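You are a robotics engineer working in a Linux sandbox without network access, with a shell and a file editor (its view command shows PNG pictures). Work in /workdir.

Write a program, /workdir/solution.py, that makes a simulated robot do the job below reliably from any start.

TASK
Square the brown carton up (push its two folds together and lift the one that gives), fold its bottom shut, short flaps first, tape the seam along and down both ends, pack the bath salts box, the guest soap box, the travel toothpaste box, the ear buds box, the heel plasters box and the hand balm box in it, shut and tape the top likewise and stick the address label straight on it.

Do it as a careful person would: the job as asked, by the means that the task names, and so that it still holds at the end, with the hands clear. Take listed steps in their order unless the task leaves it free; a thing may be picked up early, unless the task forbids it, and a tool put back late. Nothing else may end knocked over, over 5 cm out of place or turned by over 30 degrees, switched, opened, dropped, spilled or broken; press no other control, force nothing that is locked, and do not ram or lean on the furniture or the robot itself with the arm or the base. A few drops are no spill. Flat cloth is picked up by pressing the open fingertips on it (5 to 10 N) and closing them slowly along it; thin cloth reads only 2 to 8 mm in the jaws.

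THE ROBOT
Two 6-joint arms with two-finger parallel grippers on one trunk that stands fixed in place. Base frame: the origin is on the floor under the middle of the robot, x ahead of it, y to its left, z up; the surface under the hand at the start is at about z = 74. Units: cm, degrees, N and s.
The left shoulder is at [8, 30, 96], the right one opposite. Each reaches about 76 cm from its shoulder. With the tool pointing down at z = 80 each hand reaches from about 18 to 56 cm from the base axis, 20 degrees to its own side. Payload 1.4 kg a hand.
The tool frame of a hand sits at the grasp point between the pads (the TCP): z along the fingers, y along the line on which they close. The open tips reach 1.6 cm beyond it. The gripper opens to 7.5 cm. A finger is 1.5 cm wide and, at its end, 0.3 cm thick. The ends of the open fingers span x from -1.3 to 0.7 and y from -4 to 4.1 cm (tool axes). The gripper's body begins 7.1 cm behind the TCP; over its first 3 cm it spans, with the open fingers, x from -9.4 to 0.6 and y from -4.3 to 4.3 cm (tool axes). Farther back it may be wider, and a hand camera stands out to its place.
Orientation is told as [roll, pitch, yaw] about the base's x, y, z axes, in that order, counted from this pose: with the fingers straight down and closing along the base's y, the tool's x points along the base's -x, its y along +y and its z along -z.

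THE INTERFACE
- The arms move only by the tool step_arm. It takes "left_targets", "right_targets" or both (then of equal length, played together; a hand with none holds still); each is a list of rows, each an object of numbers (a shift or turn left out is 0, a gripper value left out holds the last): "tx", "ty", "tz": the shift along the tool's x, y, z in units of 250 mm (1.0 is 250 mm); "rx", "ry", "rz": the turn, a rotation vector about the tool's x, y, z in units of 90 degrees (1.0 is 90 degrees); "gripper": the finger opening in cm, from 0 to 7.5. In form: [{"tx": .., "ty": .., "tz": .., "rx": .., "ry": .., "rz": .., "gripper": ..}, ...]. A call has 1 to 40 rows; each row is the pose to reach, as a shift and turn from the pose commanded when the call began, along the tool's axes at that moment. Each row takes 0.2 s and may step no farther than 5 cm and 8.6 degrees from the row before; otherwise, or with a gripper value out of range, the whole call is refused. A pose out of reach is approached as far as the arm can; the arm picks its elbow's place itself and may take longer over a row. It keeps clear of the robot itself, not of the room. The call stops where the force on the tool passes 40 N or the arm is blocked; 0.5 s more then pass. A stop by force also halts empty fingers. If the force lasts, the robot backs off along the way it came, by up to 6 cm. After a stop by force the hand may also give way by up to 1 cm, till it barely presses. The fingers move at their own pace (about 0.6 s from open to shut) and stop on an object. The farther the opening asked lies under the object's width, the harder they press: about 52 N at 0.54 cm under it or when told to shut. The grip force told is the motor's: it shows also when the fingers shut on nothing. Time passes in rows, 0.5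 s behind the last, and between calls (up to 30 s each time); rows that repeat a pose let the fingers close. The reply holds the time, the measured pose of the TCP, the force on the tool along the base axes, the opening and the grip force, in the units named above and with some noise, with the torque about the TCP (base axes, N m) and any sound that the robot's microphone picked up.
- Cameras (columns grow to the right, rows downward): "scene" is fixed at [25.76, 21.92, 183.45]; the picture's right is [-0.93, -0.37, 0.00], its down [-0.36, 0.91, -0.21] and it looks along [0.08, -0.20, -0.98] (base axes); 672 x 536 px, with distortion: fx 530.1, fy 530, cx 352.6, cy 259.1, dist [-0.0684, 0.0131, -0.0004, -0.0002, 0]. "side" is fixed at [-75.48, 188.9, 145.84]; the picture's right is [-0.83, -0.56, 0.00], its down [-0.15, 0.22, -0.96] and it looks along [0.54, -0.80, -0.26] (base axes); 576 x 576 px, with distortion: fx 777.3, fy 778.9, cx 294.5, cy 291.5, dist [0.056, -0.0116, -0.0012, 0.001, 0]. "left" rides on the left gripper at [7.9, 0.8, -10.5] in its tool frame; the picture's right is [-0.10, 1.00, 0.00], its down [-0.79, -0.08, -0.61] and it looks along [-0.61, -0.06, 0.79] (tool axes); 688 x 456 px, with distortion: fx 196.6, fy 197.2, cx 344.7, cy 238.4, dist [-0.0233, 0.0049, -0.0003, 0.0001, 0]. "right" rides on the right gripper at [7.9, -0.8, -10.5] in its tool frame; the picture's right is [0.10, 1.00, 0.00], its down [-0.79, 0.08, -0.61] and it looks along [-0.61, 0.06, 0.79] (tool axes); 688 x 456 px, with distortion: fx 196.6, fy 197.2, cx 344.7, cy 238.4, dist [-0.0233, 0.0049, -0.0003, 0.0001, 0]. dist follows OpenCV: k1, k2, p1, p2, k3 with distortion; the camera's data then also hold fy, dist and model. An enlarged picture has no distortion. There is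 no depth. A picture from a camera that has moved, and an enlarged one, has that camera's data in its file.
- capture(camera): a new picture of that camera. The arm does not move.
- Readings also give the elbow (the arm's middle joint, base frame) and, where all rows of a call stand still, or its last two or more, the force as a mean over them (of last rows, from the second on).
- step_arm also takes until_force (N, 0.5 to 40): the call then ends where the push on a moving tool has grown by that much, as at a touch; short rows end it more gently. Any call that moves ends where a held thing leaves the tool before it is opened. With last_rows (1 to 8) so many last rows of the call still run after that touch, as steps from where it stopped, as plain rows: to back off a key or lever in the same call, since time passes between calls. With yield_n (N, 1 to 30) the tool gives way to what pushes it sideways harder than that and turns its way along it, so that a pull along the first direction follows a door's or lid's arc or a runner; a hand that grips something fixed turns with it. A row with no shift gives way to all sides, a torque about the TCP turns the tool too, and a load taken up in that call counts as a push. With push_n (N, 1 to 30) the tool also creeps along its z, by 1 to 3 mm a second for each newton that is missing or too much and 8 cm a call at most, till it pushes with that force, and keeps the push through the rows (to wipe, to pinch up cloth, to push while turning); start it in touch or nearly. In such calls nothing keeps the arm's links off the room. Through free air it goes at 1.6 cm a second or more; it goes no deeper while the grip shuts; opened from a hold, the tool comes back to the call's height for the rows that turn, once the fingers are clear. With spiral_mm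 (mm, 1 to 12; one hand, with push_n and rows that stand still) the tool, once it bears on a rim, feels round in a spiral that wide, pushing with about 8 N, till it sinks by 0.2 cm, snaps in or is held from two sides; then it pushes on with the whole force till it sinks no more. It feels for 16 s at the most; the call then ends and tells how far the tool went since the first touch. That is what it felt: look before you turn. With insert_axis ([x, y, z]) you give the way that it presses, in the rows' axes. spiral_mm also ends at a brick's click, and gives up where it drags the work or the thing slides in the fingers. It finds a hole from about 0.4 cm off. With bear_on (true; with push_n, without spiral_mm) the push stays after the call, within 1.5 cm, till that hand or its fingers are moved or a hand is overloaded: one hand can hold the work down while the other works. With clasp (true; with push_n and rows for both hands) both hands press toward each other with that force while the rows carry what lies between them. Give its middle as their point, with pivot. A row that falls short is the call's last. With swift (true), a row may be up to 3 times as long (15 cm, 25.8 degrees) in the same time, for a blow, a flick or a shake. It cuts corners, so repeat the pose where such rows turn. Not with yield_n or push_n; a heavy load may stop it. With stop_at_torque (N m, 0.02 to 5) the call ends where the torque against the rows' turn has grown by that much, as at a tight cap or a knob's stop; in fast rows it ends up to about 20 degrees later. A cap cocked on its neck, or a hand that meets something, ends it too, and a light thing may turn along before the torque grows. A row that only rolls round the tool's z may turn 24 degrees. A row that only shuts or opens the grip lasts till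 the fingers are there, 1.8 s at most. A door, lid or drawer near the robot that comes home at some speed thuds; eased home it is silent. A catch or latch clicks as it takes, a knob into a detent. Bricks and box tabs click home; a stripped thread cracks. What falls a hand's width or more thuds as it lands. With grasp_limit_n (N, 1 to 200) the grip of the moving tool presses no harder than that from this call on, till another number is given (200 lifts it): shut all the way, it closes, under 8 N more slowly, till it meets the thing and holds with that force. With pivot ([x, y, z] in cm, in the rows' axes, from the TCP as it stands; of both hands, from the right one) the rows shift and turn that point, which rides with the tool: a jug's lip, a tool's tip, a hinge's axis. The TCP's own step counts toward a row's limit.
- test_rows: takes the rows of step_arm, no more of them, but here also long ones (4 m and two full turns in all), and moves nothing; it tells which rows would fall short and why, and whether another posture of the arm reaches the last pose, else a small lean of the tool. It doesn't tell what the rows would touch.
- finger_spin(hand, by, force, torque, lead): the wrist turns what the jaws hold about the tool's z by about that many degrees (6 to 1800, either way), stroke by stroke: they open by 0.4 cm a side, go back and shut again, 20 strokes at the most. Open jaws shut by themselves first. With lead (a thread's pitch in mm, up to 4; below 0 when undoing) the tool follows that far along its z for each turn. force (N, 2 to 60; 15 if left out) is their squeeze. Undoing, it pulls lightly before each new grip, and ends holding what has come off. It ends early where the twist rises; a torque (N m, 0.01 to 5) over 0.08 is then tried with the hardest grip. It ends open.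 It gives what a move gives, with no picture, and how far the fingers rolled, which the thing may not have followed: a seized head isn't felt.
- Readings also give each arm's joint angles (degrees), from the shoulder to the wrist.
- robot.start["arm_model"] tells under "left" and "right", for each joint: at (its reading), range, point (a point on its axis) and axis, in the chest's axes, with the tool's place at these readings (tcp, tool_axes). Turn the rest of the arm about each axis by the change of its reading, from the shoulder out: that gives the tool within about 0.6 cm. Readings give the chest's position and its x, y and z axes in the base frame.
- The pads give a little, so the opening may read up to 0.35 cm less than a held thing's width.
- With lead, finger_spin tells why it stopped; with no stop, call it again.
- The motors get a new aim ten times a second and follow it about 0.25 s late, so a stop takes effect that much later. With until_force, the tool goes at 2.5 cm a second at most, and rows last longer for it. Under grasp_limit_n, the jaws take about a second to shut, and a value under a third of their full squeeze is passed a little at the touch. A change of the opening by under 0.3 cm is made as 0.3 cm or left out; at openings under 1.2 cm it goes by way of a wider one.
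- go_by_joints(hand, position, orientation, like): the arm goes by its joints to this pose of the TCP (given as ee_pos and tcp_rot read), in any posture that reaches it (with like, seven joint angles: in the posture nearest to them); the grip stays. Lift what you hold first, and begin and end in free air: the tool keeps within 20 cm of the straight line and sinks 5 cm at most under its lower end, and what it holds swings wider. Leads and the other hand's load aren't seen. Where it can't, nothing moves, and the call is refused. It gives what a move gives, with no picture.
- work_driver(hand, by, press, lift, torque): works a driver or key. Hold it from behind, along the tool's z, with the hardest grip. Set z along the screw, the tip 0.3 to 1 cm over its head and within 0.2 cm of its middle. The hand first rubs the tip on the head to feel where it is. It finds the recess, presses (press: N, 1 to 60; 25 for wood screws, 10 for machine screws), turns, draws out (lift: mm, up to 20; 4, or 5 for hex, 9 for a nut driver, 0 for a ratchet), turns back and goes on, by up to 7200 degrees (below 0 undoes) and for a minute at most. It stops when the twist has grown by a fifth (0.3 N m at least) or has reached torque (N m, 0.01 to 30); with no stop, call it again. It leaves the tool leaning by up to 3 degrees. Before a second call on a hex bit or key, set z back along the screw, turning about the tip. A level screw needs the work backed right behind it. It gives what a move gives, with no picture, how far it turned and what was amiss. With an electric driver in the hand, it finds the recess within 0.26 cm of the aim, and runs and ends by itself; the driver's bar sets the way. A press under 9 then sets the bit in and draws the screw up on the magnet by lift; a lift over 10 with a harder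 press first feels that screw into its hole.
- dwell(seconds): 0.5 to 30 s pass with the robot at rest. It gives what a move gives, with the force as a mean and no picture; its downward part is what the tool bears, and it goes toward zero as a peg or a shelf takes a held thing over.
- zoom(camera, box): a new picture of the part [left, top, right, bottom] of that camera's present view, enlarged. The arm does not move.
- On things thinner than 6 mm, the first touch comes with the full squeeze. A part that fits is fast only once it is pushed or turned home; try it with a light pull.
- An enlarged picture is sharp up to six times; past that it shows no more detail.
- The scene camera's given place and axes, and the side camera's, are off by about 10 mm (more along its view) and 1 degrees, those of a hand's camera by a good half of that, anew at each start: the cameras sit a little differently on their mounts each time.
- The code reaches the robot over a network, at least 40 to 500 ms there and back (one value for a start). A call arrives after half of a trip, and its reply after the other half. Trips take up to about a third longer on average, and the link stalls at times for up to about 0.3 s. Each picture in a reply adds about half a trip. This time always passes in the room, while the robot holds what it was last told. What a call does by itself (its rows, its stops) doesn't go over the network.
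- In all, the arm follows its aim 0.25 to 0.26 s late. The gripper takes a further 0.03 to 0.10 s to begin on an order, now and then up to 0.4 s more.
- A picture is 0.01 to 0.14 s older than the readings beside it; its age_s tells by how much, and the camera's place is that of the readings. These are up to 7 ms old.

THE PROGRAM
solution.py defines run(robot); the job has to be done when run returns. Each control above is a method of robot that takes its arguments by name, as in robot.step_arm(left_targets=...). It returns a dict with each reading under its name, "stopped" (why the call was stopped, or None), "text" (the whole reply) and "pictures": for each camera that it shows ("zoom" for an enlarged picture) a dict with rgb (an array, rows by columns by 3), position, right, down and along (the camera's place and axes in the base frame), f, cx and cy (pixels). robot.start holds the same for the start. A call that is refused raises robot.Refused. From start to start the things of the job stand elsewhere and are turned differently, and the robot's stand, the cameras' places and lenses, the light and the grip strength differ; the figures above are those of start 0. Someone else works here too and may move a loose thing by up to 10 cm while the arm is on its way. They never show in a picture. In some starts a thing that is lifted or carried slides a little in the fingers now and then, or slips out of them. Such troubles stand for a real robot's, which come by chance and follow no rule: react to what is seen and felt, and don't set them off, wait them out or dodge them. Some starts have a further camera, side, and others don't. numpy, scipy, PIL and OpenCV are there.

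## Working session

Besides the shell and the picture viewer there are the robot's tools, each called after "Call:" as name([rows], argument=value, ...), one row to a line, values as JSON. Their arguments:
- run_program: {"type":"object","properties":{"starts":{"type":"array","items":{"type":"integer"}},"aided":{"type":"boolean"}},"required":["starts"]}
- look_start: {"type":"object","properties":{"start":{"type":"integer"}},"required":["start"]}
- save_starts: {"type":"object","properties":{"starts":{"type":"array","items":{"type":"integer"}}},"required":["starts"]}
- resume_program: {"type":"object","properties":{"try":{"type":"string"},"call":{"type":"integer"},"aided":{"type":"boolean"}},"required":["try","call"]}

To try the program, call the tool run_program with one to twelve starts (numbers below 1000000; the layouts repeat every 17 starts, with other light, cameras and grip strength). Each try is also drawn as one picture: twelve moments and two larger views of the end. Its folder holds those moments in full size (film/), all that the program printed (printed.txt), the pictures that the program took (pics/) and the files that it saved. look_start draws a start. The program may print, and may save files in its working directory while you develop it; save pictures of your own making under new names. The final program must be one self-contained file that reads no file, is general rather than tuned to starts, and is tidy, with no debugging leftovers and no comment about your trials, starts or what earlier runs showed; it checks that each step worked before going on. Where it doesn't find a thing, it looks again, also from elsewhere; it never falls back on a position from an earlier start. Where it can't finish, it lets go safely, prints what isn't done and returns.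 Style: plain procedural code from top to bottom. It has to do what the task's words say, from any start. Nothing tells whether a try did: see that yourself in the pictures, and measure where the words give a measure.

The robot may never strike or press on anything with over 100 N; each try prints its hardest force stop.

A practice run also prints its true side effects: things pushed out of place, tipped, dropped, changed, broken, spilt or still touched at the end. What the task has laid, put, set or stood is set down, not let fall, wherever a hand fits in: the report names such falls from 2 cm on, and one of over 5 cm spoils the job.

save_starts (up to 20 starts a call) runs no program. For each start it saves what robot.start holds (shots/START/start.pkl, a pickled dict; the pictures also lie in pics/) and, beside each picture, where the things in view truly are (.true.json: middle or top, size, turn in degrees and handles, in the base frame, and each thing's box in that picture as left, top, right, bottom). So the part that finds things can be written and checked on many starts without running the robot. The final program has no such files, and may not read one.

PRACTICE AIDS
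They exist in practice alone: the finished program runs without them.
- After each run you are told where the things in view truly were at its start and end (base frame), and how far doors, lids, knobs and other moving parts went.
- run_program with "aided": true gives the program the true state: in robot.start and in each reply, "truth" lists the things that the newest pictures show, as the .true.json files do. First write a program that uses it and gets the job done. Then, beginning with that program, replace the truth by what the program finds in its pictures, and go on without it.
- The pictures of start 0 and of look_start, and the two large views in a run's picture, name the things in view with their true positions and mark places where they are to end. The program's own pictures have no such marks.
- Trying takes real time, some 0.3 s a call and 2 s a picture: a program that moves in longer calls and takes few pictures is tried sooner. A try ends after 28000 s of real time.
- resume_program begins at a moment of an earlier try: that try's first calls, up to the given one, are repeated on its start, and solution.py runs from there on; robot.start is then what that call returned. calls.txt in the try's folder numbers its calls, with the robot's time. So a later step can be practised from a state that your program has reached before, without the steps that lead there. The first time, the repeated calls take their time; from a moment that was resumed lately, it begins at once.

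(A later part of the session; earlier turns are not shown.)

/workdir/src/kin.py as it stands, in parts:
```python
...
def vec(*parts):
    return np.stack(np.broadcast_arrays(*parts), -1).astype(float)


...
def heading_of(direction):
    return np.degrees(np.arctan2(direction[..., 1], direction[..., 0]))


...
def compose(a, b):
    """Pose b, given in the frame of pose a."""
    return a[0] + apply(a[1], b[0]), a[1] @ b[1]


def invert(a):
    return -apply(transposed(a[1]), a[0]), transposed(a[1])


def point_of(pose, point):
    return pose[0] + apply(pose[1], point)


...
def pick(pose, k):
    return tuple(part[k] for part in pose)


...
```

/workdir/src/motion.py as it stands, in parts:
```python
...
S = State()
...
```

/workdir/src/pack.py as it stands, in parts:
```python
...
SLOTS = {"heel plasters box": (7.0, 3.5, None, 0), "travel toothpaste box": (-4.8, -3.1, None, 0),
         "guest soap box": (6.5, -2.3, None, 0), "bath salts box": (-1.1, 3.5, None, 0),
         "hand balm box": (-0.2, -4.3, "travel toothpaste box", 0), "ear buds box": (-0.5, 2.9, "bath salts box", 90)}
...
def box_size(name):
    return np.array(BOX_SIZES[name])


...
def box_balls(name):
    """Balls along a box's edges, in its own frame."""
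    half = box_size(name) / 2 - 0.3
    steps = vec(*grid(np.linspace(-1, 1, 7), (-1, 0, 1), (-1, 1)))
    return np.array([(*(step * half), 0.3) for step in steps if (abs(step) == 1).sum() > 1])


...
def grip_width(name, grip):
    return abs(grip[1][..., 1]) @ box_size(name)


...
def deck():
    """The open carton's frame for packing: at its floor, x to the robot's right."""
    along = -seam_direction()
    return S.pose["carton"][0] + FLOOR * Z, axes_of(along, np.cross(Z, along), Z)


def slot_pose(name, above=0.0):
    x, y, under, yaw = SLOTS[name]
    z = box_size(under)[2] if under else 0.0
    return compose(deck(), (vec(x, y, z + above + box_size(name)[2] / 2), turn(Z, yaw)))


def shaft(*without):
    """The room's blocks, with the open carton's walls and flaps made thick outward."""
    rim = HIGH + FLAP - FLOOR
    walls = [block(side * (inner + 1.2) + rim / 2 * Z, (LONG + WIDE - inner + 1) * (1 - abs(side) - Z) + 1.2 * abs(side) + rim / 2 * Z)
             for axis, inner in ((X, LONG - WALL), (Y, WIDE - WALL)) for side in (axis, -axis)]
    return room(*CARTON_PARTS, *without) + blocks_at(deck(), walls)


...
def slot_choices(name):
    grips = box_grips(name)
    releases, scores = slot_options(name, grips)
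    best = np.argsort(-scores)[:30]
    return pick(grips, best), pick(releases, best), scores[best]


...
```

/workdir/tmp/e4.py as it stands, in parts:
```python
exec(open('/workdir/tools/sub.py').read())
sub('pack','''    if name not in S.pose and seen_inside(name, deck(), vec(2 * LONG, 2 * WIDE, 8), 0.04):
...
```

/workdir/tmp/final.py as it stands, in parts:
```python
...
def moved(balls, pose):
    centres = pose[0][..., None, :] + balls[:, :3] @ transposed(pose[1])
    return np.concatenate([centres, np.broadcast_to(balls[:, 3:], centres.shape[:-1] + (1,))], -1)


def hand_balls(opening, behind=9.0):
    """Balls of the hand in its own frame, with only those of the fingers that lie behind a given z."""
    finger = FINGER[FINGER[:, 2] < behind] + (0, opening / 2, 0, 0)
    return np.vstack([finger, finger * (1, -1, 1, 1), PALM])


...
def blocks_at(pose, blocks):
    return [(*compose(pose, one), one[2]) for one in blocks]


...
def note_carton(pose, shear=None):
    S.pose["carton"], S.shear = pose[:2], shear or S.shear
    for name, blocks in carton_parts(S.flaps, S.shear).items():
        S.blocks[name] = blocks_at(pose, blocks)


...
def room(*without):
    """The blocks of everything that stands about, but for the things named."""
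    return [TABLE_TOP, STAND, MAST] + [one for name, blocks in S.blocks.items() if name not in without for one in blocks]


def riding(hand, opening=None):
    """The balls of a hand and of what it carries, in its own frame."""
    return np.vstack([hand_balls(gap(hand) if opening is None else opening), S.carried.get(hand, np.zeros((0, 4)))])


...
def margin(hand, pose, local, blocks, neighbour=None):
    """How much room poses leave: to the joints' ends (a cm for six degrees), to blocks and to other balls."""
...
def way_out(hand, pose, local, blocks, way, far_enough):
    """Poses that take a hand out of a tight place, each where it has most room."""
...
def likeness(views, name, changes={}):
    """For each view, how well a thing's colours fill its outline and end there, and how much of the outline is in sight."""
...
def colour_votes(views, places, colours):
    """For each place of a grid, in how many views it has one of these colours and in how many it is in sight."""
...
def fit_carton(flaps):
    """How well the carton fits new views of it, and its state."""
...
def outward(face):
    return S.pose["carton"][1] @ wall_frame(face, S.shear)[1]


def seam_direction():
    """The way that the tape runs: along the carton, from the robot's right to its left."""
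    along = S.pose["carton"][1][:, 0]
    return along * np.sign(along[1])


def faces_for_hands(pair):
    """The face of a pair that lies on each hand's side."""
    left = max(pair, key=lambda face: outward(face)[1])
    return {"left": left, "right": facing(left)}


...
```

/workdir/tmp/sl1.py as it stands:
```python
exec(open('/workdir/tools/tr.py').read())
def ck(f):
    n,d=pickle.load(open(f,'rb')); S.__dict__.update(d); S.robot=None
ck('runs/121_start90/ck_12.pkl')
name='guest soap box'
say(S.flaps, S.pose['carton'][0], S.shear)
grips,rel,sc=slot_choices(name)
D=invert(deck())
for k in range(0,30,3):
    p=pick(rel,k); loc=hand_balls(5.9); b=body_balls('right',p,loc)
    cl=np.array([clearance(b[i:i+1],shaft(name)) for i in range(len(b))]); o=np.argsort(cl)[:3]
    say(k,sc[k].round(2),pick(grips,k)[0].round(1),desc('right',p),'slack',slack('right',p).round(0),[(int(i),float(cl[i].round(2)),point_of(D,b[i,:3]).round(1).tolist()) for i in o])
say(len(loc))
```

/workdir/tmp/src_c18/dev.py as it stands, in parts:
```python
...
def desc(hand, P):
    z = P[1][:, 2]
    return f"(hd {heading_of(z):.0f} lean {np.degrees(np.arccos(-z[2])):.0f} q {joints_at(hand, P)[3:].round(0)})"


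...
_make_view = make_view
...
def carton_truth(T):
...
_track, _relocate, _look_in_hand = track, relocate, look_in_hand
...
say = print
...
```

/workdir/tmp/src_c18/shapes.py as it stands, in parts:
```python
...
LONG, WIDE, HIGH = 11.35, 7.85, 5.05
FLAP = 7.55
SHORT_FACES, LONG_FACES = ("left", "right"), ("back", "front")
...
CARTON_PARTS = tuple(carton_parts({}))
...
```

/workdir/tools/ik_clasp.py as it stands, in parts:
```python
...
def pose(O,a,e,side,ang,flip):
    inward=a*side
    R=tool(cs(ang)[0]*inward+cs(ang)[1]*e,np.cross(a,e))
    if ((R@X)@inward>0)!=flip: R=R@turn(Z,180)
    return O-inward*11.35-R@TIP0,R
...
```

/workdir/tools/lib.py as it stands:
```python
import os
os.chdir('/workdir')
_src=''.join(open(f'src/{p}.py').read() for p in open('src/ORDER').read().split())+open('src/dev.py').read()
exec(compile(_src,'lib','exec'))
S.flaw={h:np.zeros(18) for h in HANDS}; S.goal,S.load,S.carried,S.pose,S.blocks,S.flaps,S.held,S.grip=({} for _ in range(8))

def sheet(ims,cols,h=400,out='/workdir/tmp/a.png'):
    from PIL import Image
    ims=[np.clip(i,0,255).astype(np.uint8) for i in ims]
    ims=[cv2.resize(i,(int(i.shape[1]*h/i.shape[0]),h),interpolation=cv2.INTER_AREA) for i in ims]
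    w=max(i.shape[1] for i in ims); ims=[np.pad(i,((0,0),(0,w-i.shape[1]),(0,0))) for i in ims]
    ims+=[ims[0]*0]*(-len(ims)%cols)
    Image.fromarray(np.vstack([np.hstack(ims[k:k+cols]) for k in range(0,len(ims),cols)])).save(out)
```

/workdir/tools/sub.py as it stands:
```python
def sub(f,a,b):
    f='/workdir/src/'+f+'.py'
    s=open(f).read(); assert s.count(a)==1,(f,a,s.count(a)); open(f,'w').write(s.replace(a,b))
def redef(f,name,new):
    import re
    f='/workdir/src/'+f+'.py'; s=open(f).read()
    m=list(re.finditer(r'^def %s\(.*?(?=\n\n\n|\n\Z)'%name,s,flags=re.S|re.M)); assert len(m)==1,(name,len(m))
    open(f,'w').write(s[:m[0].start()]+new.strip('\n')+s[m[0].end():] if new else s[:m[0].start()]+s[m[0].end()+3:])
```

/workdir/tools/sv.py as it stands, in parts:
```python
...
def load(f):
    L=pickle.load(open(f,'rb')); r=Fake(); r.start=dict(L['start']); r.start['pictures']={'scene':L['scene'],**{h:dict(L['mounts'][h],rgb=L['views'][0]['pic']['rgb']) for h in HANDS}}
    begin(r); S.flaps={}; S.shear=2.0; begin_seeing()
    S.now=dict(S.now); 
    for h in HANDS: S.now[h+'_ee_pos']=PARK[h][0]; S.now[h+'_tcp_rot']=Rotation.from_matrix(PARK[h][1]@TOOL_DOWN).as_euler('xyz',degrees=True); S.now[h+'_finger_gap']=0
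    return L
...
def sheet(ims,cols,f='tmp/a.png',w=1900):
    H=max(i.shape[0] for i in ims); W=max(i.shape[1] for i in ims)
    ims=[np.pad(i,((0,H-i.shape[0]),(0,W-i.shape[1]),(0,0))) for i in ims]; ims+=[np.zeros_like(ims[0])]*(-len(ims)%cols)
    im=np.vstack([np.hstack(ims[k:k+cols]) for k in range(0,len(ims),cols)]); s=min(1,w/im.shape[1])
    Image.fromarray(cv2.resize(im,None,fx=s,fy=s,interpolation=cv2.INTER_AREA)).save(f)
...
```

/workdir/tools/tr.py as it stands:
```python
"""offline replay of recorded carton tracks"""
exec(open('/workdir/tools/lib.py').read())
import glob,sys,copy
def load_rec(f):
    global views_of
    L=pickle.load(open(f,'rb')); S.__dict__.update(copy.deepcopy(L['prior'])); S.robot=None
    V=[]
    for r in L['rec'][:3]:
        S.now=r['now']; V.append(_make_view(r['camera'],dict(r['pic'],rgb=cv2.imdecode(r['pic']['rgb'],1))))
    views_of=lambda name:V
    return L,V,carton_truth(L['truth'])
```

```bash
cd /workdir && export OMP_NUM_THREADS=1 && cat > tmp/sl2.py <<'EOF'
exec(open('/workdir/tools/tr.py').read())
for d in sorted(glob.glob('runs/121_*')):
    n,dd=pickle.load(open(d+'/ck_12.pkl','rb'))
    fs=[f for f in sorted(glob.glob(d+'/rec_*_track.pkl')) if int(f.split('rec_')[1][:4])<=n]
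    L=pickle.load(open(fs[-1],'rb')); S.__dict__.update(dd); S.robot=None
    t=carton_truth(L['truth'])
    f=faces_for_hands(SHORT_FACES); g=faces_for_hands(LONG_FACES)
    say(d[-2:], 'robot-left',t[2].get((f['left'],'top')),'robot-right',t[2].get((f['right'],'top')),'far',t[2].get((g['left'],'top')),'near',t[2].get((g['right'],'top')), 'shear',t[1],round(S.shear,1),{k[0]:round(v) for k,v in S.flaps.items() if k[1]=='top'}, S.pose['carton'][0].round(1), round(heading_of(seam_direction())))
EOF
python3 tmp/sl2.py; python3 tmp/sl1.py; sed -n 186,203p runs/121_start90/log.txt | cut -c1-250
```

```text
68 robot-left None robot-right -0.0 far 0.2 near 0.5 shear 87.4 87.3 {'left': 0, 'right': 0, 'back': 0, 'front': 0} [ 43.1 -14.5  79.2] 115
70 robot-left None robot-right 0.2 far -0.3 near -0.2 shear 87.4 88.4 {'left': 0, 'right': 0, 'back': 0, 'front': 0} [ 43.1 -14.5  79.2] 115
72 robot-left None robot-right -1.3 far 0.2 near -0.0 shear 87.4 87.6 {'left': 0, 'right': 0, 'back': 0, 'front': 0} [ 42.4 -13.3  79.2] 123
74 robot-left None robot-right 0.1 far 0.6 near -0.2 shear 87.4 87.8 {'left': 0, 'right': 0, 'back': 0, 'front': 0} [ 43.1 -14.6  79.2] 115
76 robot-left None robot-right 0.1 far -0.1 near -0.0 shear 87.4 87.4 {'left': 0, 'right': 0, 'back': 0, 'front': 0} [ 43.3 -14.9  79.2] 116
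78 robot-left None robot-right -0.0 far None near -0.1 shear 87.4 87.0 {'left': 0, 'right': 0, 'back': 0, 'front': 0} [ 43.7 -14.6  79.2] 116
80 robot-left None robot-right -0.0 far 0.1 near 0.0 shear 87.4 87.7 {'left': 0, 'right': 0, 'back': 0, 'front': 0} [ 43.  -14.7  79.2] 115
81 robot-left None robot-right -0.0 far 0.2 near 0.1 shear 87.4 87.5 {'left': 0, 'right': 0, 'back': 0, 'front': 0} [ 43.1 -14.7  79.2] 115
82 robot-left None robot-right -0.0 far 0.1 near 0.3 shear 87.4 87.6 {'left': 0, 'right': 0, 'back': 0, 'front': 0} [ 43.2 -15.2  79.2] 116
83 robot-left None robot-right 0.0 far 0.1 near 0.6 shear 87.4 88.0 {'left': 0, 'right': 0, 'back': 0, 'front': 0} [ 43.1 -14.7  79.2] 116
90 robot-left None robot-right -0.0 far 0.6 near 0.2 shear 87.4 87.5 {'left': 0, 'right': 0, 'back': 0, 'front': 0} [ 43.4 -14.7  79.2] 115
94 robot-left None robot-right -1.5 far 0.2 near -0.1 shear 87.4 87.6 {'left': 0, 'right': 0, 'back': 0, 'front': 0} [ 43.9 -14.   79.2] 114
{('left', 'top'): 0.0, ('right', 'top'): 0.0, ('back', 'top'): 0.0, ('front', 'top'): 0.0, ('left', 'bottom'): 90.0, ('right', 'bottom'): 90.0, ('back', 'bottom'): 90.0, ('front', 'bottom'): 90.0} [ 43.44 -14.73  79.22] 87.53397776637979
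0 -0.11 [-3.3  0.   1.6] (hd -82 lean 19 q [53. 18. 82.]) slack 35.0 [(0, 0.04, [3.4, 0.8, 2.6]), (1, 0.24, [4.2, 0.8, 2.9]), (33, 0.27, [1.7, -6.1, 10.7])]
3 -0.21 [-1.7  0.   1.5] (hd -78 lean 25 q [52. 24. 82.]) slack 36.0 [(37, -0.11, [10.0, -5.8, 14.0]), (18, -0.11, [10.0, 3.5, 13.1]), (0, 0.02, [5.1, 0.8, 2.6])]
6 -0.26 [-1.1  0.   1.3] (hd -69 lean 36 q [45. 36. 86.]) slack 32.0 [(33, -0.2, [2.1, -6.6, 9.5]), (34, -0.14, [3.8, -6.5, 10.7]), (35, -0.07, [5.5, -6.5, 11.9])]
9 -0.45 [-2.4  0.   1.6] (hd -74 lean 18 q [48. 18. 81.]) slack 37.0 [(37, -0.35, [10.3, -6.4, 13.3]), (18, -0.35, [10.3, 2.9, 12.8]), (33, -0.15, [2.5, -6.5, 10.5])]
12 -0.54 [-2.   0.   1.3] (hd -69 lean 36 q [46. 36. 88.]) slack 30.0 [(64, -0.46, [-9.5, -2.0, 8.8]), (33, -0.2, [1.2, -6.6, 9.5]), (34, -0.14, [2.9, -6.5, 10.7])]
15 -0.56 [ 0.2 -0.   1.6] (hd -65 lean 30 q [ 40.  29. -86.]) slack 32.0 [(14, -0.55, [3.3, -7.0, 9.5]), (17, -0.55, [-2.0, -7.0, 6.2]), (18, -0.55, [-4.0, -7.0, 5.6])]
18 -0.56 [ 0.4 -0.   1.6] (hd -65 lean 24 q [ 40.  23. -89.]) slack 29.0 [(15, -0.55, [2.1, -7.0, 9.0]), (18, -0.55, [-3.6, -7.0, 6.8]), (16, -0.55, [0.2, -7.0, 8.1])]
21 -0.56 [-0.5  0.   1.6] (hd -65 lean 24 q [ 41.  23. -87.]) slack 31.0 [(15, -0.55, [1.2, -7.0, 9.0]), (18, -0.55, [-4.5, -7.0, 6.8]), (16, -0.55, [-0.7, -7.0, 8.1])]
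24 -0.57 [ 0.8 -0.   1.4] (hd -65 lean 42 q [ 39.  41. -82.]) slack 36.0 [(17, -0.55, [-1.6, -7.0, 4.2]), (18, -0.55, [-3.4, -7.0, 3.2]), (15, -0.55, [1.3, -7.0, 7.1])]
27 -0.59 [-1.2  0.   1.7] (hd -65 lean 18 q [ 42.  17. -88.]) slack 30.0 [(14, -0.55, [3.0, -7.0, 10.2]), (17, -0.55, [-2.8, -7.0, 8.1]), (16, -0.55, [-1.0, -7.0, 8.9])]
65
580 inside travel toothpaste box 44.7 225.0
DONE pack the travel toothpaste box cpu 4 == checkpoint 12 at call 580 t=1403.6
583 SEEN guest -0.0,0.1,0 moved 0.2
583 shift guest soap box left [4.4 1.5] (hd -164 lean 6 q [51.  1.  0.]) (hd -160 lean 6 q [ 55.   6. -48.]) [40.   7.  75.5]
586 seen from left 78.7 [ 0.1 -0.1 -0.3] 0.1
588 gap 5.2 5.2 [0.1 0.1 0. ]
597 SEEN guest 0.1,0.1,0 moved 0.2
597 pack guest soap box 1.0 -0.1 [-3.3  0.   1.6] (hd 20 lean 18 q [36.  7. 28.]) (hd -82 lean 19 q [53. 18. 82.])
601 seen from right 78.7 [ 0.4  0.3 -0. ] 0.0
603 gap 5.2 5.2 [0.  0.1 0.1]
607 in hand fit 69.7
607 INHAND guest soap box prior [ 0.2 -0.3 -0.1] seen [ 0.3 -0.4 -0.1] turned 0.7
608 in: guest [-1.6  0.7  3.6] 1 6 hand off [0.1 1.4 2.5]
609 in: guest [-1.4  0.6  1.2] 3 18
614 TRACK true [ 43.2 -14.4  79.2] hd -64 up [-0.  0.  1.] th 87 rb=90 rt=-1 | prior (0.2,-0.3,-0.0) hd -0.1 sh 0  | seen (0.1,0.0,-0.0) hd 0.0 sh 0  0.83
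614 in: heel  [-0.2 -0.  -0. ] -1 0 | trave [ 0.4 -0.3  0.1] 1 4 | guest [-1.   0.4  1.2] 2 18
615 inside guest soap box 79.5 225.0
DONE pack the guest soap box cpu 3 == checkpoint 13 at call 615 t=1474.1
```

```bash
cd /workdir && export OMP_NUM_THREADS=1 && cat > tmp/sl3.py <<'EOF'
exec(open('/workdir/tools/tr.py').read())
for d in sorted(glob.glob('runs/121_*')):
    out=[]
    n0=pickle.load(open(d+'/ck_10.pkl','rb'))[0]; n=pickle.load(open(d+'/ck_13.pkl','rb'))[0]
    fs=[f for f in sorted(glob.glob(d+'/rec_*_track.pkl')) if n0-6<=int(f.split('rec_')[1][:4])<=n]
    for f in fs:
        L,V,t=load_rec(f)
        fl=[(face,'top') for face in SHORT_FACES+LONG_FACES]
        fit,st=fit_carton(fl)
        h=faces_for_hands(SHORT_FACES); g=faces_for_hands(LONG_FACES)
        out.append(f"{f.split('rec_')[1][:4]} {fit:.2f} "+' '.join(f"{S.flaps[k,'top']:.0f}" for k in (h['left'],h['right'],g['left'],g['right'])))
    say(d[-2:],' | '.join(out))
EOF
python3 tmp/sl3.py; sed -n '/^def slide_carton/,/^def /p' src/turn.py
```

```text
68 0567 0.92 11 -0 1 -1 | 0601 0.91 11 -1 1 -1 | 0636 0.90 10 -1 0 -1 | 0671 0.92 10 -1 0 -1
70 0562 0.88 9 -0 1 -1 | 0596 0.89 10 -1 1 -1 | 0631 0.85 9 -1 0 -0 | 0666 0.91 9 -1 -1 -0
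72 0499 0.93 11 -1 -0 -0 | 0532 0.93 11 -1 -0 0 | 0567 0.92 9 -3 -0 0 | 0601 0.94 8 -3 -0 0
74 0528 0.93 11 -1 -0 -0 | 0562 0.93 11 -1 -0 -0 | 0599 0.93 11 -1 -0 -0 | 0634 0.93 11 -2 -1 -0
76 0524 0.94 9 -0 0 -2 | 0542 0.93 10 -0 0 -3 | 0577 0.94 9 -0 -0 -2 | 0611 0.95 9 -0 -1 -2
78 0486 0.83 7 -2 -0 -2 | 0520 0.76 6 -1 -0 -2 | 0561 0.78 7 -1 -0 -2 | 0596 0.81 8 -1 -0 -2
80 0491 0.92 11 -1 1 -0 | 0525 0.92 11 -1 0 -0 | 0562 0.91 11 -1 1 -0 | 0597 0.91 11 -1 0 -0
81 0496 0.90 12 -0 1 -1 | 0529 0.91 12 -0 0 -0 | 0564 0.92 12 -0 1 -0 | 0600 0.92 12 -0 1 -0
82 0518 0.94 9 -1 1 -0 | 0552 0.93 9 -1 1 0 | 0587 0.93 9 -1 0 0 | 0620 0.94 9 -1 -1 0
83 0498 0.94 10 -1 -0 -0 | 0532 0.94 11 -1 -0 -0 | 0568 0.95 10 -1 -0 -0 | 0575 0.94 10 -1 -0 -0 | 0625 0.94 10 -1 -0 -0 | 0660 0.94 10 -1 -1 -0
90 0508 0.91 12 -0 1 -2 | 0541 0.93 12 -0 1 -2 | 0579 0.92 11 -0 1 -2 | 0614 0.93 9 -1 1 -2
94 0501 0.87 11 -0 1 -1 | 0535 0.92 12 -2 1 -2 | 0571 0.93 11 -2 1 -2 | 0605 0.93 9 -2 1 -2
def slide_carton(end, target):
    """Pinch a long flap and slide the standing carton to a pose."""
    for _ in range(3):
        if norm(target[0] - S.pose["carton"][0]) < 1.5 and angle_between(target[1], S.pose["carton"][1]) < 3.5:
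            return
        poses = [between(S.pose["carton"], target, t)[:2] for t in np.linspace(0, 1, 5)]
        least, grip, hand = max([(*best_grip(hand, face, end, poses), hand) for hand in HANDS for face in LONG_FACES], key=lambda plan: plan[0])
        dbg('slide', hand, least, desc(hand, compose(poses[0], grip)), desc(hand, compose(poses[-1], grip)))
        reach_in(hand, compose(poses[0], grip), 4.0)
        fingers(5, **{hand: 0})
        carry(hand, grip, poses[1:] + [target])
        leave_flap(hand)
        stand_by(hand)
        track()


def spot_pose(spot, end):
```

```bash
cd /workdir && export OMP_NUM_THREADS=1 && cp -r src tmp/src_c19 && cat > tmp/ed1.py <<'EOF'
exec(open('/workdir/tools/sub.py').read())
sub('pack','''    return room(*CARTON_PARTS, *without) + blocks_at(deck(), walls)''','''    return room("walls", *without) + blocks_at(deck(), walls)''')
sub('pack','''    """The room's blocks, with the open carton's walls and flaps made thick outward."""''','''    """The room's blocks, with the open carton's walls made thick outward and as high as its flaps."""''')
EOF
python3 tmp/ed1.py; cat > tmp/sl4.py <<'EOF'
exec(open('/workdir/tools/tr.py').read())
def ck(f):
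    n,d=pickle.load(open(f,'rb')); S.__dict__.update(d); S.robot=None
for run in ('90','72'):
  for k,name in enumerate(SLOTS):
    for ang in (0,11):
        ck(f'runs/121_start{run}/ck_{10+k}.pkl')
        S.flaps[faces_for_hands(SHORT_FACES)['left'],'top']=ang; note_carton(S.pose['carton'])
        grips,rel,sc=slot_choices(name); D=invert(deck())
        p=pick(rel,0); g=pick(grips,0); loc=hand_balls(grip_width(name,g)+0.7)
        S.carried['right']=moved(box_balls(name),invert(g)); S.now=dict(S.now,right_finger_gap=float(grip_width(name,g)))
        rim=S.pose["carton"][0][2] + HIGH + FLAP
        way=way_out("right", p, riding("right"), shaft(), Z, lambda pose: pose[0][2] > rim + 8)
        del S.carried['right']
        ms=[float(margin('right',w,loc,shaft(name))) for w in way]
        cam=[point_of(D,point_of(w,vec(8.5,0,-12.1))) for w in way[:5]]
        say(run,name[:6],ang,round(float(sc[0]),2),g[0].round(1),desc('right',p),'way',np.round(ms[:9],1),'cam',cam[0].round(1),cam[2].round(1),'box2',(point_of(D,compose(way[2],invert(g))[0])-point_of(D,slot_pose(name)[0])).round(1))
EOF
python3 tmp/sl4.py
```

```text
90 heel p 0 0.52 [-0.5  0.   0.9] (hd -42 lean 46 q [10. 41. 87.]) way [0.7 0.5 0.8 0.7 0.7 0.6 0.9 1.1 1.7] cam [-7.9  2.   6.3] [-8.2  0.9  9.7] box2 [-0.8 -0.2  3.6]
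90 heel p 11 0.52 [-0.5  0.   0.9] (hd -42 lean 46 q [10. 41. 87.]) way [0.7 0.5 0.4 0.5 0.3 0.4 0.3 0.4 0.9] cam [-7.9  2.   6.3] [-8.3  2.4  9.7] box2 [-0.7  0.5  3.6]
90 travel 0 0.03 [ 3.2 -0.   1.6] (hd 161 lean 8 q [ 54.  -7. -89.]) way [0.2 0.6 0.7 1.3 2.4 2.5 2.6 2.6 2.6] cam [ 8.1 -1.8 15.2] [ 8.4 -0.9 18.2] box2 [1.  0.9 3.4]
90 travel 11 -0.14 [-0.3  0.   1.2] (hd 120 lean 36 q [ 52. -36. -98.]) way [-0.1  0.1  0.2  0.2  0.5  0.6  0.9  1.9  2.3] cam [ 8.9 -2.8  8.6] [ 8.8 -2.1 10.6] box2 [-0.1  0.3  3.6]
90 guest  0 -0.11 [-3.3  0.   1.6] (hd -82 lean 19 q [53. 18. 82.]) way [0.  0.3 0.3 0.3 0.3 1.4 1.6 2.1 2.4] cam [-8.6 -1.2 13.1] [-8.6 -0.8 15.5] box2 [0.  0.4 3.6]
90 guest  11 -0.2 [-1.   0.   1.4] (hd -75 lean 31 q [50. 30. 83.]) way [-0.1  0.1  0.2  0.1  0.2 -0.   0.9  1.6  2.1] cam [-7.9 -1.5 10.3] [-8.  -1.7 12.4] box2 [0.1 0.2 3.6]
90 bath s 0 0.75 [-0.8  0.   2.2] (hd 56 lean 24 q [ 21. -17.  78.]) way [0.9 0.9 1.4 1.7 1.8 1.9 1.9 2.2 2.4] cam [-7.7 -2.2 18. ] [-8.3 -2.9 20.4] box2 [-0.9 -0.4  3.6]
90 bath s 11 0.26 [-0.8  0.   2.2] (hd 60 lean 22 q [ 26. -16.  78.]) way [0.4 0.8 1.6 1.6 1.7 1.8 1.9 2.1 2.3] cam [-7.7 -1.4 18.2] [-9.2 -3.2 20.2] box2 [-1.3 -0.5  3.7]
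90 hand b 0 1.5 [-0.   0.1  2.2] (hd 0 lean 0 q [56. -1. -4.]) way [2.  1.8 2.  2.7 3.4 3.7 4.  4.5 4.8] cam [ -0.2 -12.7  20.3] [ -1.2 -13.1  21.4] box2 [-0.5  1.5  3.6]
90 hand b 11 1.5 [-0.   0.1  2.2] (hd 0 lean 0 q [56. -1. -4.]) way [2.  1.8 2.  2.7 3.3 3.7 4.  4.5 4.8] cam [ -0.2 -12.7  20.3] [ -1.2 -13.1  21.4] box2 [-0.5  1.5  3.6]
90 ear bu 0 0.4 [-3.2  0.   1.9] (hd 26 lean 24 q [25. -2. -3.]) way [0.5 1.2 2.  2.3 2.8 3.1 3.5 4.1 4.5] cam [ -0.5 -13.   16.6] [ -0.9 -13.5  18.8] box2 [-0.3 -0.4  3.6]
90 ear bu 11 0.4 [-3.2  0.   1.9] (hd 26 lean 24 q [25. -2. -3.]) way [0.5 1.2 2.  2.3 2.8 3.1 3.5 4.1 4.5] cam [ -0.5 -13.   16.6] [ -0.9 -13.5  18.8] box2 [-0.3 -0.4  3.6]
72 heel p 0 0.5 [-1.1  0.   1. ] (hd -38 lean 41 q [14. 34. 86.]) way [0.7 0.7 0.7 0.7 0.7 0.6 0.5 1.  1.7] cam [-8.1  1.4  7.8] [-8.3  1.  10.8] box2 [-0.5 -0.2  3.6]
72 heel p 11 0.5 [-1.1  0.   1. ] (hd -38 lean 41 q [14. 34. 86.]) way [0.7 0.6 0.5 0.4 0.3 0.1 0.1 0.9 1.8] cam [-8.1  1.4  7.8] [-8.3  1.1 10.3] box2 [-0.3 -0.1  3.6]
72 travel 0 -0.12 [ 0.8 -0.   1.4] (hd 122 lean 24 q [ 53. -25. -92.]) way [-0.1  0.   0.   0.1  0.1  0.5  1.4  2.3  2.5] cam [ 8.7 -2.6 11.6] [ 8.6 -1.7 14.2] box2 [0.  0.3 3.6]
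72 travel 11 -0.21 [ 2.1 -0.   1.5] (hd 125 lean 18 q [ 53. -19. -91.]) way [-0.1 -0.1 -0.2 -0.3 -0.3  0.3  1.   1.9  2.5] cam [ 9.1 -2.6 12.9] [ 9.2 -1.6 14.8] box2 [-0.2 -0.4  3.7]
72 guest  0 0.08 [-3.3  0.   1.6] (hd -75 lean 19 q [54. 18. 77.]) way [ 0.2 -0.2  0.4  0.3  0.4  1.2  1.6  2.   2.3] cam [-8.6 -1.2 13.1] [-8.6 -0.6 15.6] box2 [-0.1  0.1  3.6]
72 guest  11 -0.24 [-1.   0.   1.4] (hd -62 lean 30 q [45. 29. 78.]) way [-0.2  0.1 -0.1  0.1  0.3  0.6  1.3  1.8  2.2] cam [-7.9 -1.9 10.3] [-8.  -1.9 12.3] box2 [0.1 0.3 3.6]
72 bath s 0 0.71 [-0.8  0.   2.2] (hd 64 lean 24 q [ 27. -19.  74.]) way [0.9 1.1 1.3 1.5 1.7 1.8 1.9 2.2 2.4] cam [-7.7 -2.2 18. ] [-7.7 -3.4 20.5] box2 [-1.  -0.5  3.6]
72 bath s 11 0.26 [-0.8  0.   2.2] (hd 67 lean 22 q [ 32. -18.  74.]) way [0.4 0.8 1.1 1.8 1.8 1.8 1.9 2.1 2.3] cam [-7.7 -1.4 18.2] [-7.7 -2.6 20.8] box2 [-1.  -0.5  3.6]
72 hand b 0 1.5 [-0.   0.1  2.2] (hd 0 lean 0 q [59. -1. -8.]) way [2.  1.8 2.4 2.7 3.5 3.7 4.1 4.4 4.5] cam [ -0.2 -12.7  20.3] [ -0.8 -13.7  20.9] box2 [-0.1  1.5  3.6]
72 hand b 11 1.5 [-0.   0.1  2.2] (hd 0 lean 0 q [59. -1. -8.]) way [2.  1.8 2.4 2.7 3.5 3.7 4.1 4.4 4.5] cam [ -0.2 -12.7  20.3] [ -0.8 -13.7  20.9] box2 [-0.1  1.5  3.6]
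72 ear bu 0 0.4 [-3.2  0.   1.9] (hd 33 lean 24 q [28. -4. -7.]) way [0.5 1.3 1.9 2.3 2.7 3.2 3.8 4.2 4.6] cam [ -0.5 -13.   16.6] [ -0.2 -13.3  19. ] box2 [ 0.4 -0.3  3.6]
72 ear bu 11 0.4 [-3.2  0.   1.9] (hd 33 lean 24 q [28. -4. -7.]) way [0.5 1.3 1.9 2.3 2.7 3.2 3.8 4.2 4.6] cam [ -0.5 -13.   16.6] [ -0.2 -13.3  19. ] box2 [ 0.4 -0.3  3.6]
```

```bash
cd /workdir && export OMP_NUM_THREADS=1 && cat > tmp/lb1.py <<'EOF'
exec(open('/workdir/tools/tr.py').read())
import json
from PIL import Image
ims=[]
for d in sorted(glob.glob('runs/121_*')):
    if not os.path.exists(d+'/ck_19.pkl'): continue
    n,dd=pickle.load(open(d+'/ck_19.pkl','rb')); S.__dict__.update(dd); S.robot=None
    calls=[l.split() for l in open(d+'/calls.txt') if l[0].isdigit()]
    shots=[c for c in calls if c[3] in ('capture','zoom')]
    fs=sorted([f for f in glob.glob(d+'/pics/*.png') if not os.path.basename(f).startswith('000')],key=lambda f:int(os.path.basename(f).split('_')[0]))
    out=[]
    for c,f in zip(shots,fs):
        if n<int(c[0])<n+22:
            j=json.load(open(f[:-4]+'.json')) if os.path.exists(f[:-4]+'.json') else None
            if j and 'position' in j and j['position'][2]>150:
                v=_make_view('scene',dict(j,rgb=np.array(Image.open(f).convert('RGB'))))
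                q=likeness([v],'label')[:,0]
                top=point_of(S.pose['label'], vec(*np.meshgrid(np.linspace(-3,3,7),np.linspace(-1,5,7)),0))
                w,s=colour_votes([v],top,'white').mean((0,1))
                out.append(f"{c[0]}: {q[0]:.2f} {q[1]:.2f} w {w:.2f}/{s:.2f}")
                if d[-2:] in ('81','78','70'): ims.append(v.rgb)
    say(d[-2:],' | '.join(out))
sheet(ims,6,240)
EOF
python3 tmp/lb1.py
```

```text
68 963: 0.91 1.00 w 1.00/1.00 | 968: 0.91 1.00 w 1.00/1.00 | 974: 0.01 1.00 w 0.00/1.00
70 1041: 0.88 1.00 w 1.00/1.00 | 1046: 0.88 1.00 w 0.99/1.00 | 1052: 0.00 1.00 w 0.00/1.00
72 895: 0.89 1.00 w 1.00/1.00 | 899: 0.87 1.00 w 1.00/1.00 | 907: 0.01 1.00 w 0.00/1.00
74 960: 0.92 1.00 w 1.00/1.00 | 965: 0.92 1.00 w 1.00/1.00 | 971: 0.01 1.00 w 0.00/1.00
78 887: 0.86 0.99 w 1.00/1.00 | 892: 0.87 0.98 w 1.00/1.00 | 899: 0.01 0.98 w 0.00/1.00
80 874: 0.91 1.00 w 1.00/1.00 | 878: 0.91 1.00 w 1.00/1.00 | 884: 0.01 1.00 w 0.00/1.00
81 909: 0.88 1.00 w 0.99/1.00 | 913: 0.88 1.00 w 1.00/1.00 | 921: -0.01 1.00 w 0.00/1.00 | 926: 0.00 0.00 w 0.00/0.00 | 929: -0.00 0.59 w 0.00/1.00
82 914: 0.91 1.00 w 0.99/1.00 | 918: 0.91 1.00 w 0.99/1.00 | 924: -0.02 1.00 w 0.00/1.00
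83 944: 0.91 1.00 w 1.00/1.00 | 948: 0.92 1.00 w 1.00/1.00 | 956: -0.02 1.00 w 0.00/1.00
94 865: 0.89 1.00 w 1.00/1.00 | 869: 0.90 1.00 w 1.00/1.00 | 874: 0.01 1.00 w 0.00/1.00
```

```bash
cd /workdir && export OMP_NUM_THREADS=1 && cat > tmp/sl5.py <<'EOF'
exec(open('/workdir/tools/tr.py').read())
def ck(f):
    n,d=pickle.load(open(f,'rb')); S.__dict__.update(d); S.robot=None
for run in ('90','72'):
  for k,name in enumerate(SLOTS):
    out=[]
    for RELEASE_HEIGHT in (1.2,0.9,0.6):
        ck(f'runs/121_start{run}/ck_{10+k}.pkl')
        S.flaps[faces_for_hands(SHORT_FACES)['left'],'top']=11; note_carton(S.pose['carton'])
        grips,rel,sc=slot_choices(name); D=invert(deck())
        p=pick(rel,0); g=pick(grips,0); b=compose(p,invert(g))
        low=(moved(box_balls(name),compose(D,b))[:,2]-0.3).min()-(point_of(D,slot_pose(name)[0])[2]-box_size(name)[2]/2)
        out.append(f"{sc[0]:.2f} {g[0].round(1)} tilt {np.degrees(np.arccos(b[1][2,2])):.0f} low {low:.1f}")
    say(run,name[:6],' | '.join(out))
EOF
python3 tmp/sl5.py; grep -h "in: " runs/121_start72/log.txt | cut -c1-200
```

```text
90 heel p 0.52 [-0.5  0.   0.9] tilt 21 low 0.5 | 0.34 [-1.1  0.   1. ] tilt 21 low 0.2 | 0.21 [-1.1  0.   1. ] tilt 18 low -0.0
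90 travel -0.14 [-0.3  0.   1.2] tilt 3 low 1.1 | -0.14 [-0.3  0.   1.2] tilt 3 low 0.8 | -0.14 [-0.3  0.   1.2] tilt 3 low 0.5
90 guest  -0.20 [-1.   0.   1.4] tilt 6 low 1.0 | -0.23 [-0.2  0.   1.3] tilt 3 low 0.8 | -0.23 [-1.   0.   1.4] tilt 3 low 0.5
90 bath s 0.26 [-0.8  0.   2.2] tilt 18 low 0.6 | 0.06 [-0.8  0.   2.2] tilt 18 low 0.3 | 0.04 [-1.6  0.   2.2] tilt 18 low -0.0
90 hand b 1.50 [-0.   0.1  2.2] tilt 0 low 1.2 | 1.50 [-0.   0.1  2.2] tilt 0 low 0.9 | 1.50 [-0.   0.1  2.2] tilt 0 low 0.6
90 ear bu 0.40 [-3.2  0.   1.9] tilt 0 low 1.2 | 0.14 [-3.2  0.   1.9] tilt 0 low 0.9 | 0.03 [-3.1  0.   2. ] tilt 0 low 0.6
72 heel p 0.50 [-1.1  0.   1. ] tilt 21 low 0.5 | 0.29 [-1.1  0.   1. ] tilt 21 low 0.2 | 0.04 [-1.7 -0.   1.1] tilt 21 low -0.1
72 travel -0.21 [ 2.1 -0.   1.5] tilt 3 low 1.1 | -0.21 [ 2.1 -0.   1.5] tilt 3 low 0.8 | -0.21 [ 2.1 -0.   1.5] tilt 3 low 0.5
72 guest  -0.24 [-1.   0.   1.4] tilt 3 low 1.1 | -0.35 [-1.7  0.   1.5] tilt 3 low 0.8 | -0.35 [-2.6  0.   1.5] tilt 3 low 0.5
72 bath s 0.26 [-0.8  0.   2.2] tilt 18 low 0.6 | 0.07 [-0.8  0.   2.2] tilt 18 low 0.3 | -0.05 [0.9 0.  2.2] tilt 15 low 0.1
72 hand b 1.50 [-0.   0.1  2.2] tilt 0 low 1.2 | 1.50 [-0.   0.1  2.2] tilt 0 low 0.9 | 1.50 [-0.   0.1  2.2] tilt 0 low 0.6
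72 ear bu 0.40 [-3.2  0.   1.9] tilt 0 low 1.2 | 0.14 [-3.2  0.   1.9] tilt 0 low 0.9 | 0.03 [-3.1  0.   2. ] tilt 0 low 0.6
526 in: heel  [-0.3 -0.1  1.3] 0 21 hand off [-0.1 -0.  -0.1]
527 in: heel  [-0.3  0.3 -0. ] -1 0
532 in: heel  [-0.3  0.2 -0. ] -1 0
560 in: trave [-0.7  0.3  2.4] 0 2 hand off [0.1 0.4 0.9]
561 in: trave [-0.6  0.2 -0. ] 0 0
567 in: heel  [-0.5  0.2 -0. ] -3 0 | trave [ 0.5  0.7 -0. ] -8 0
595 in: guest [-0.5  0.1  1.2] -0 6 hand off [-0.1  0.  -0. ]
596 in: guest [-0.6 -0.  -0. ] -0 0
601 in: heel  [-0.4  0.3 -0. ] -3 0 | trave [ 0.6  0.7 -0. ] -8 0 | guest [-0.2 -0.1 -0. ] 0 0
633 in: bath  [-0.3 -0.8  1.4] 0 20 hand off [-0.4 -0.2 -0.5]
634 in: bath  [-0.3 -0.2 -0.1] 2 3
639 in: heel  [-0.1  0.2 -0. ] 1 0 | trave [ 0.6  0.7 -0. ] -8 0 | guest [-0.2 -0.1 -0. ] 0 0 | bath  [-0.4 -0.2 -0.1] 2 3
653 in: hand  [-0.3 -0.   1.5] 0 0 hand off [-0.1 -0.1 -0.1]
654 in: hand  [-0.3 -0.   0.1] 0 2
660 in: heel  [-0.1  0.2 -0. ] 1 0 | trave [ 0.6  0.7 -0. ] -8 0 | guest [-0.2 -0.1 -0. ] 0 0 | bath  [-0.4 -0.1 -0.1] 2 3 | hand  [-0.3 -0.   0.1] 0 2
673 in: ear b [-0.3 -0.3  1.3] -1 1 hand off [-0.2 -0.1 -0.1]
674 in: ear b [-0.2 -0.4 -0.1] 0 3
680 in: heel  [-0.1  0.2 -0. ] 1 0 | trave [ 0.6  0.7 -0. ] -8 0 | guest [-0.2 -0.1 -0. ] 0 0 | bath  [-0.4 -0.1 -0.1] 2 3 | hand  [-0.3 -0.   0.1] 0 2 | ear b [-0.3 -0.4 -0.1] -2 3
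```

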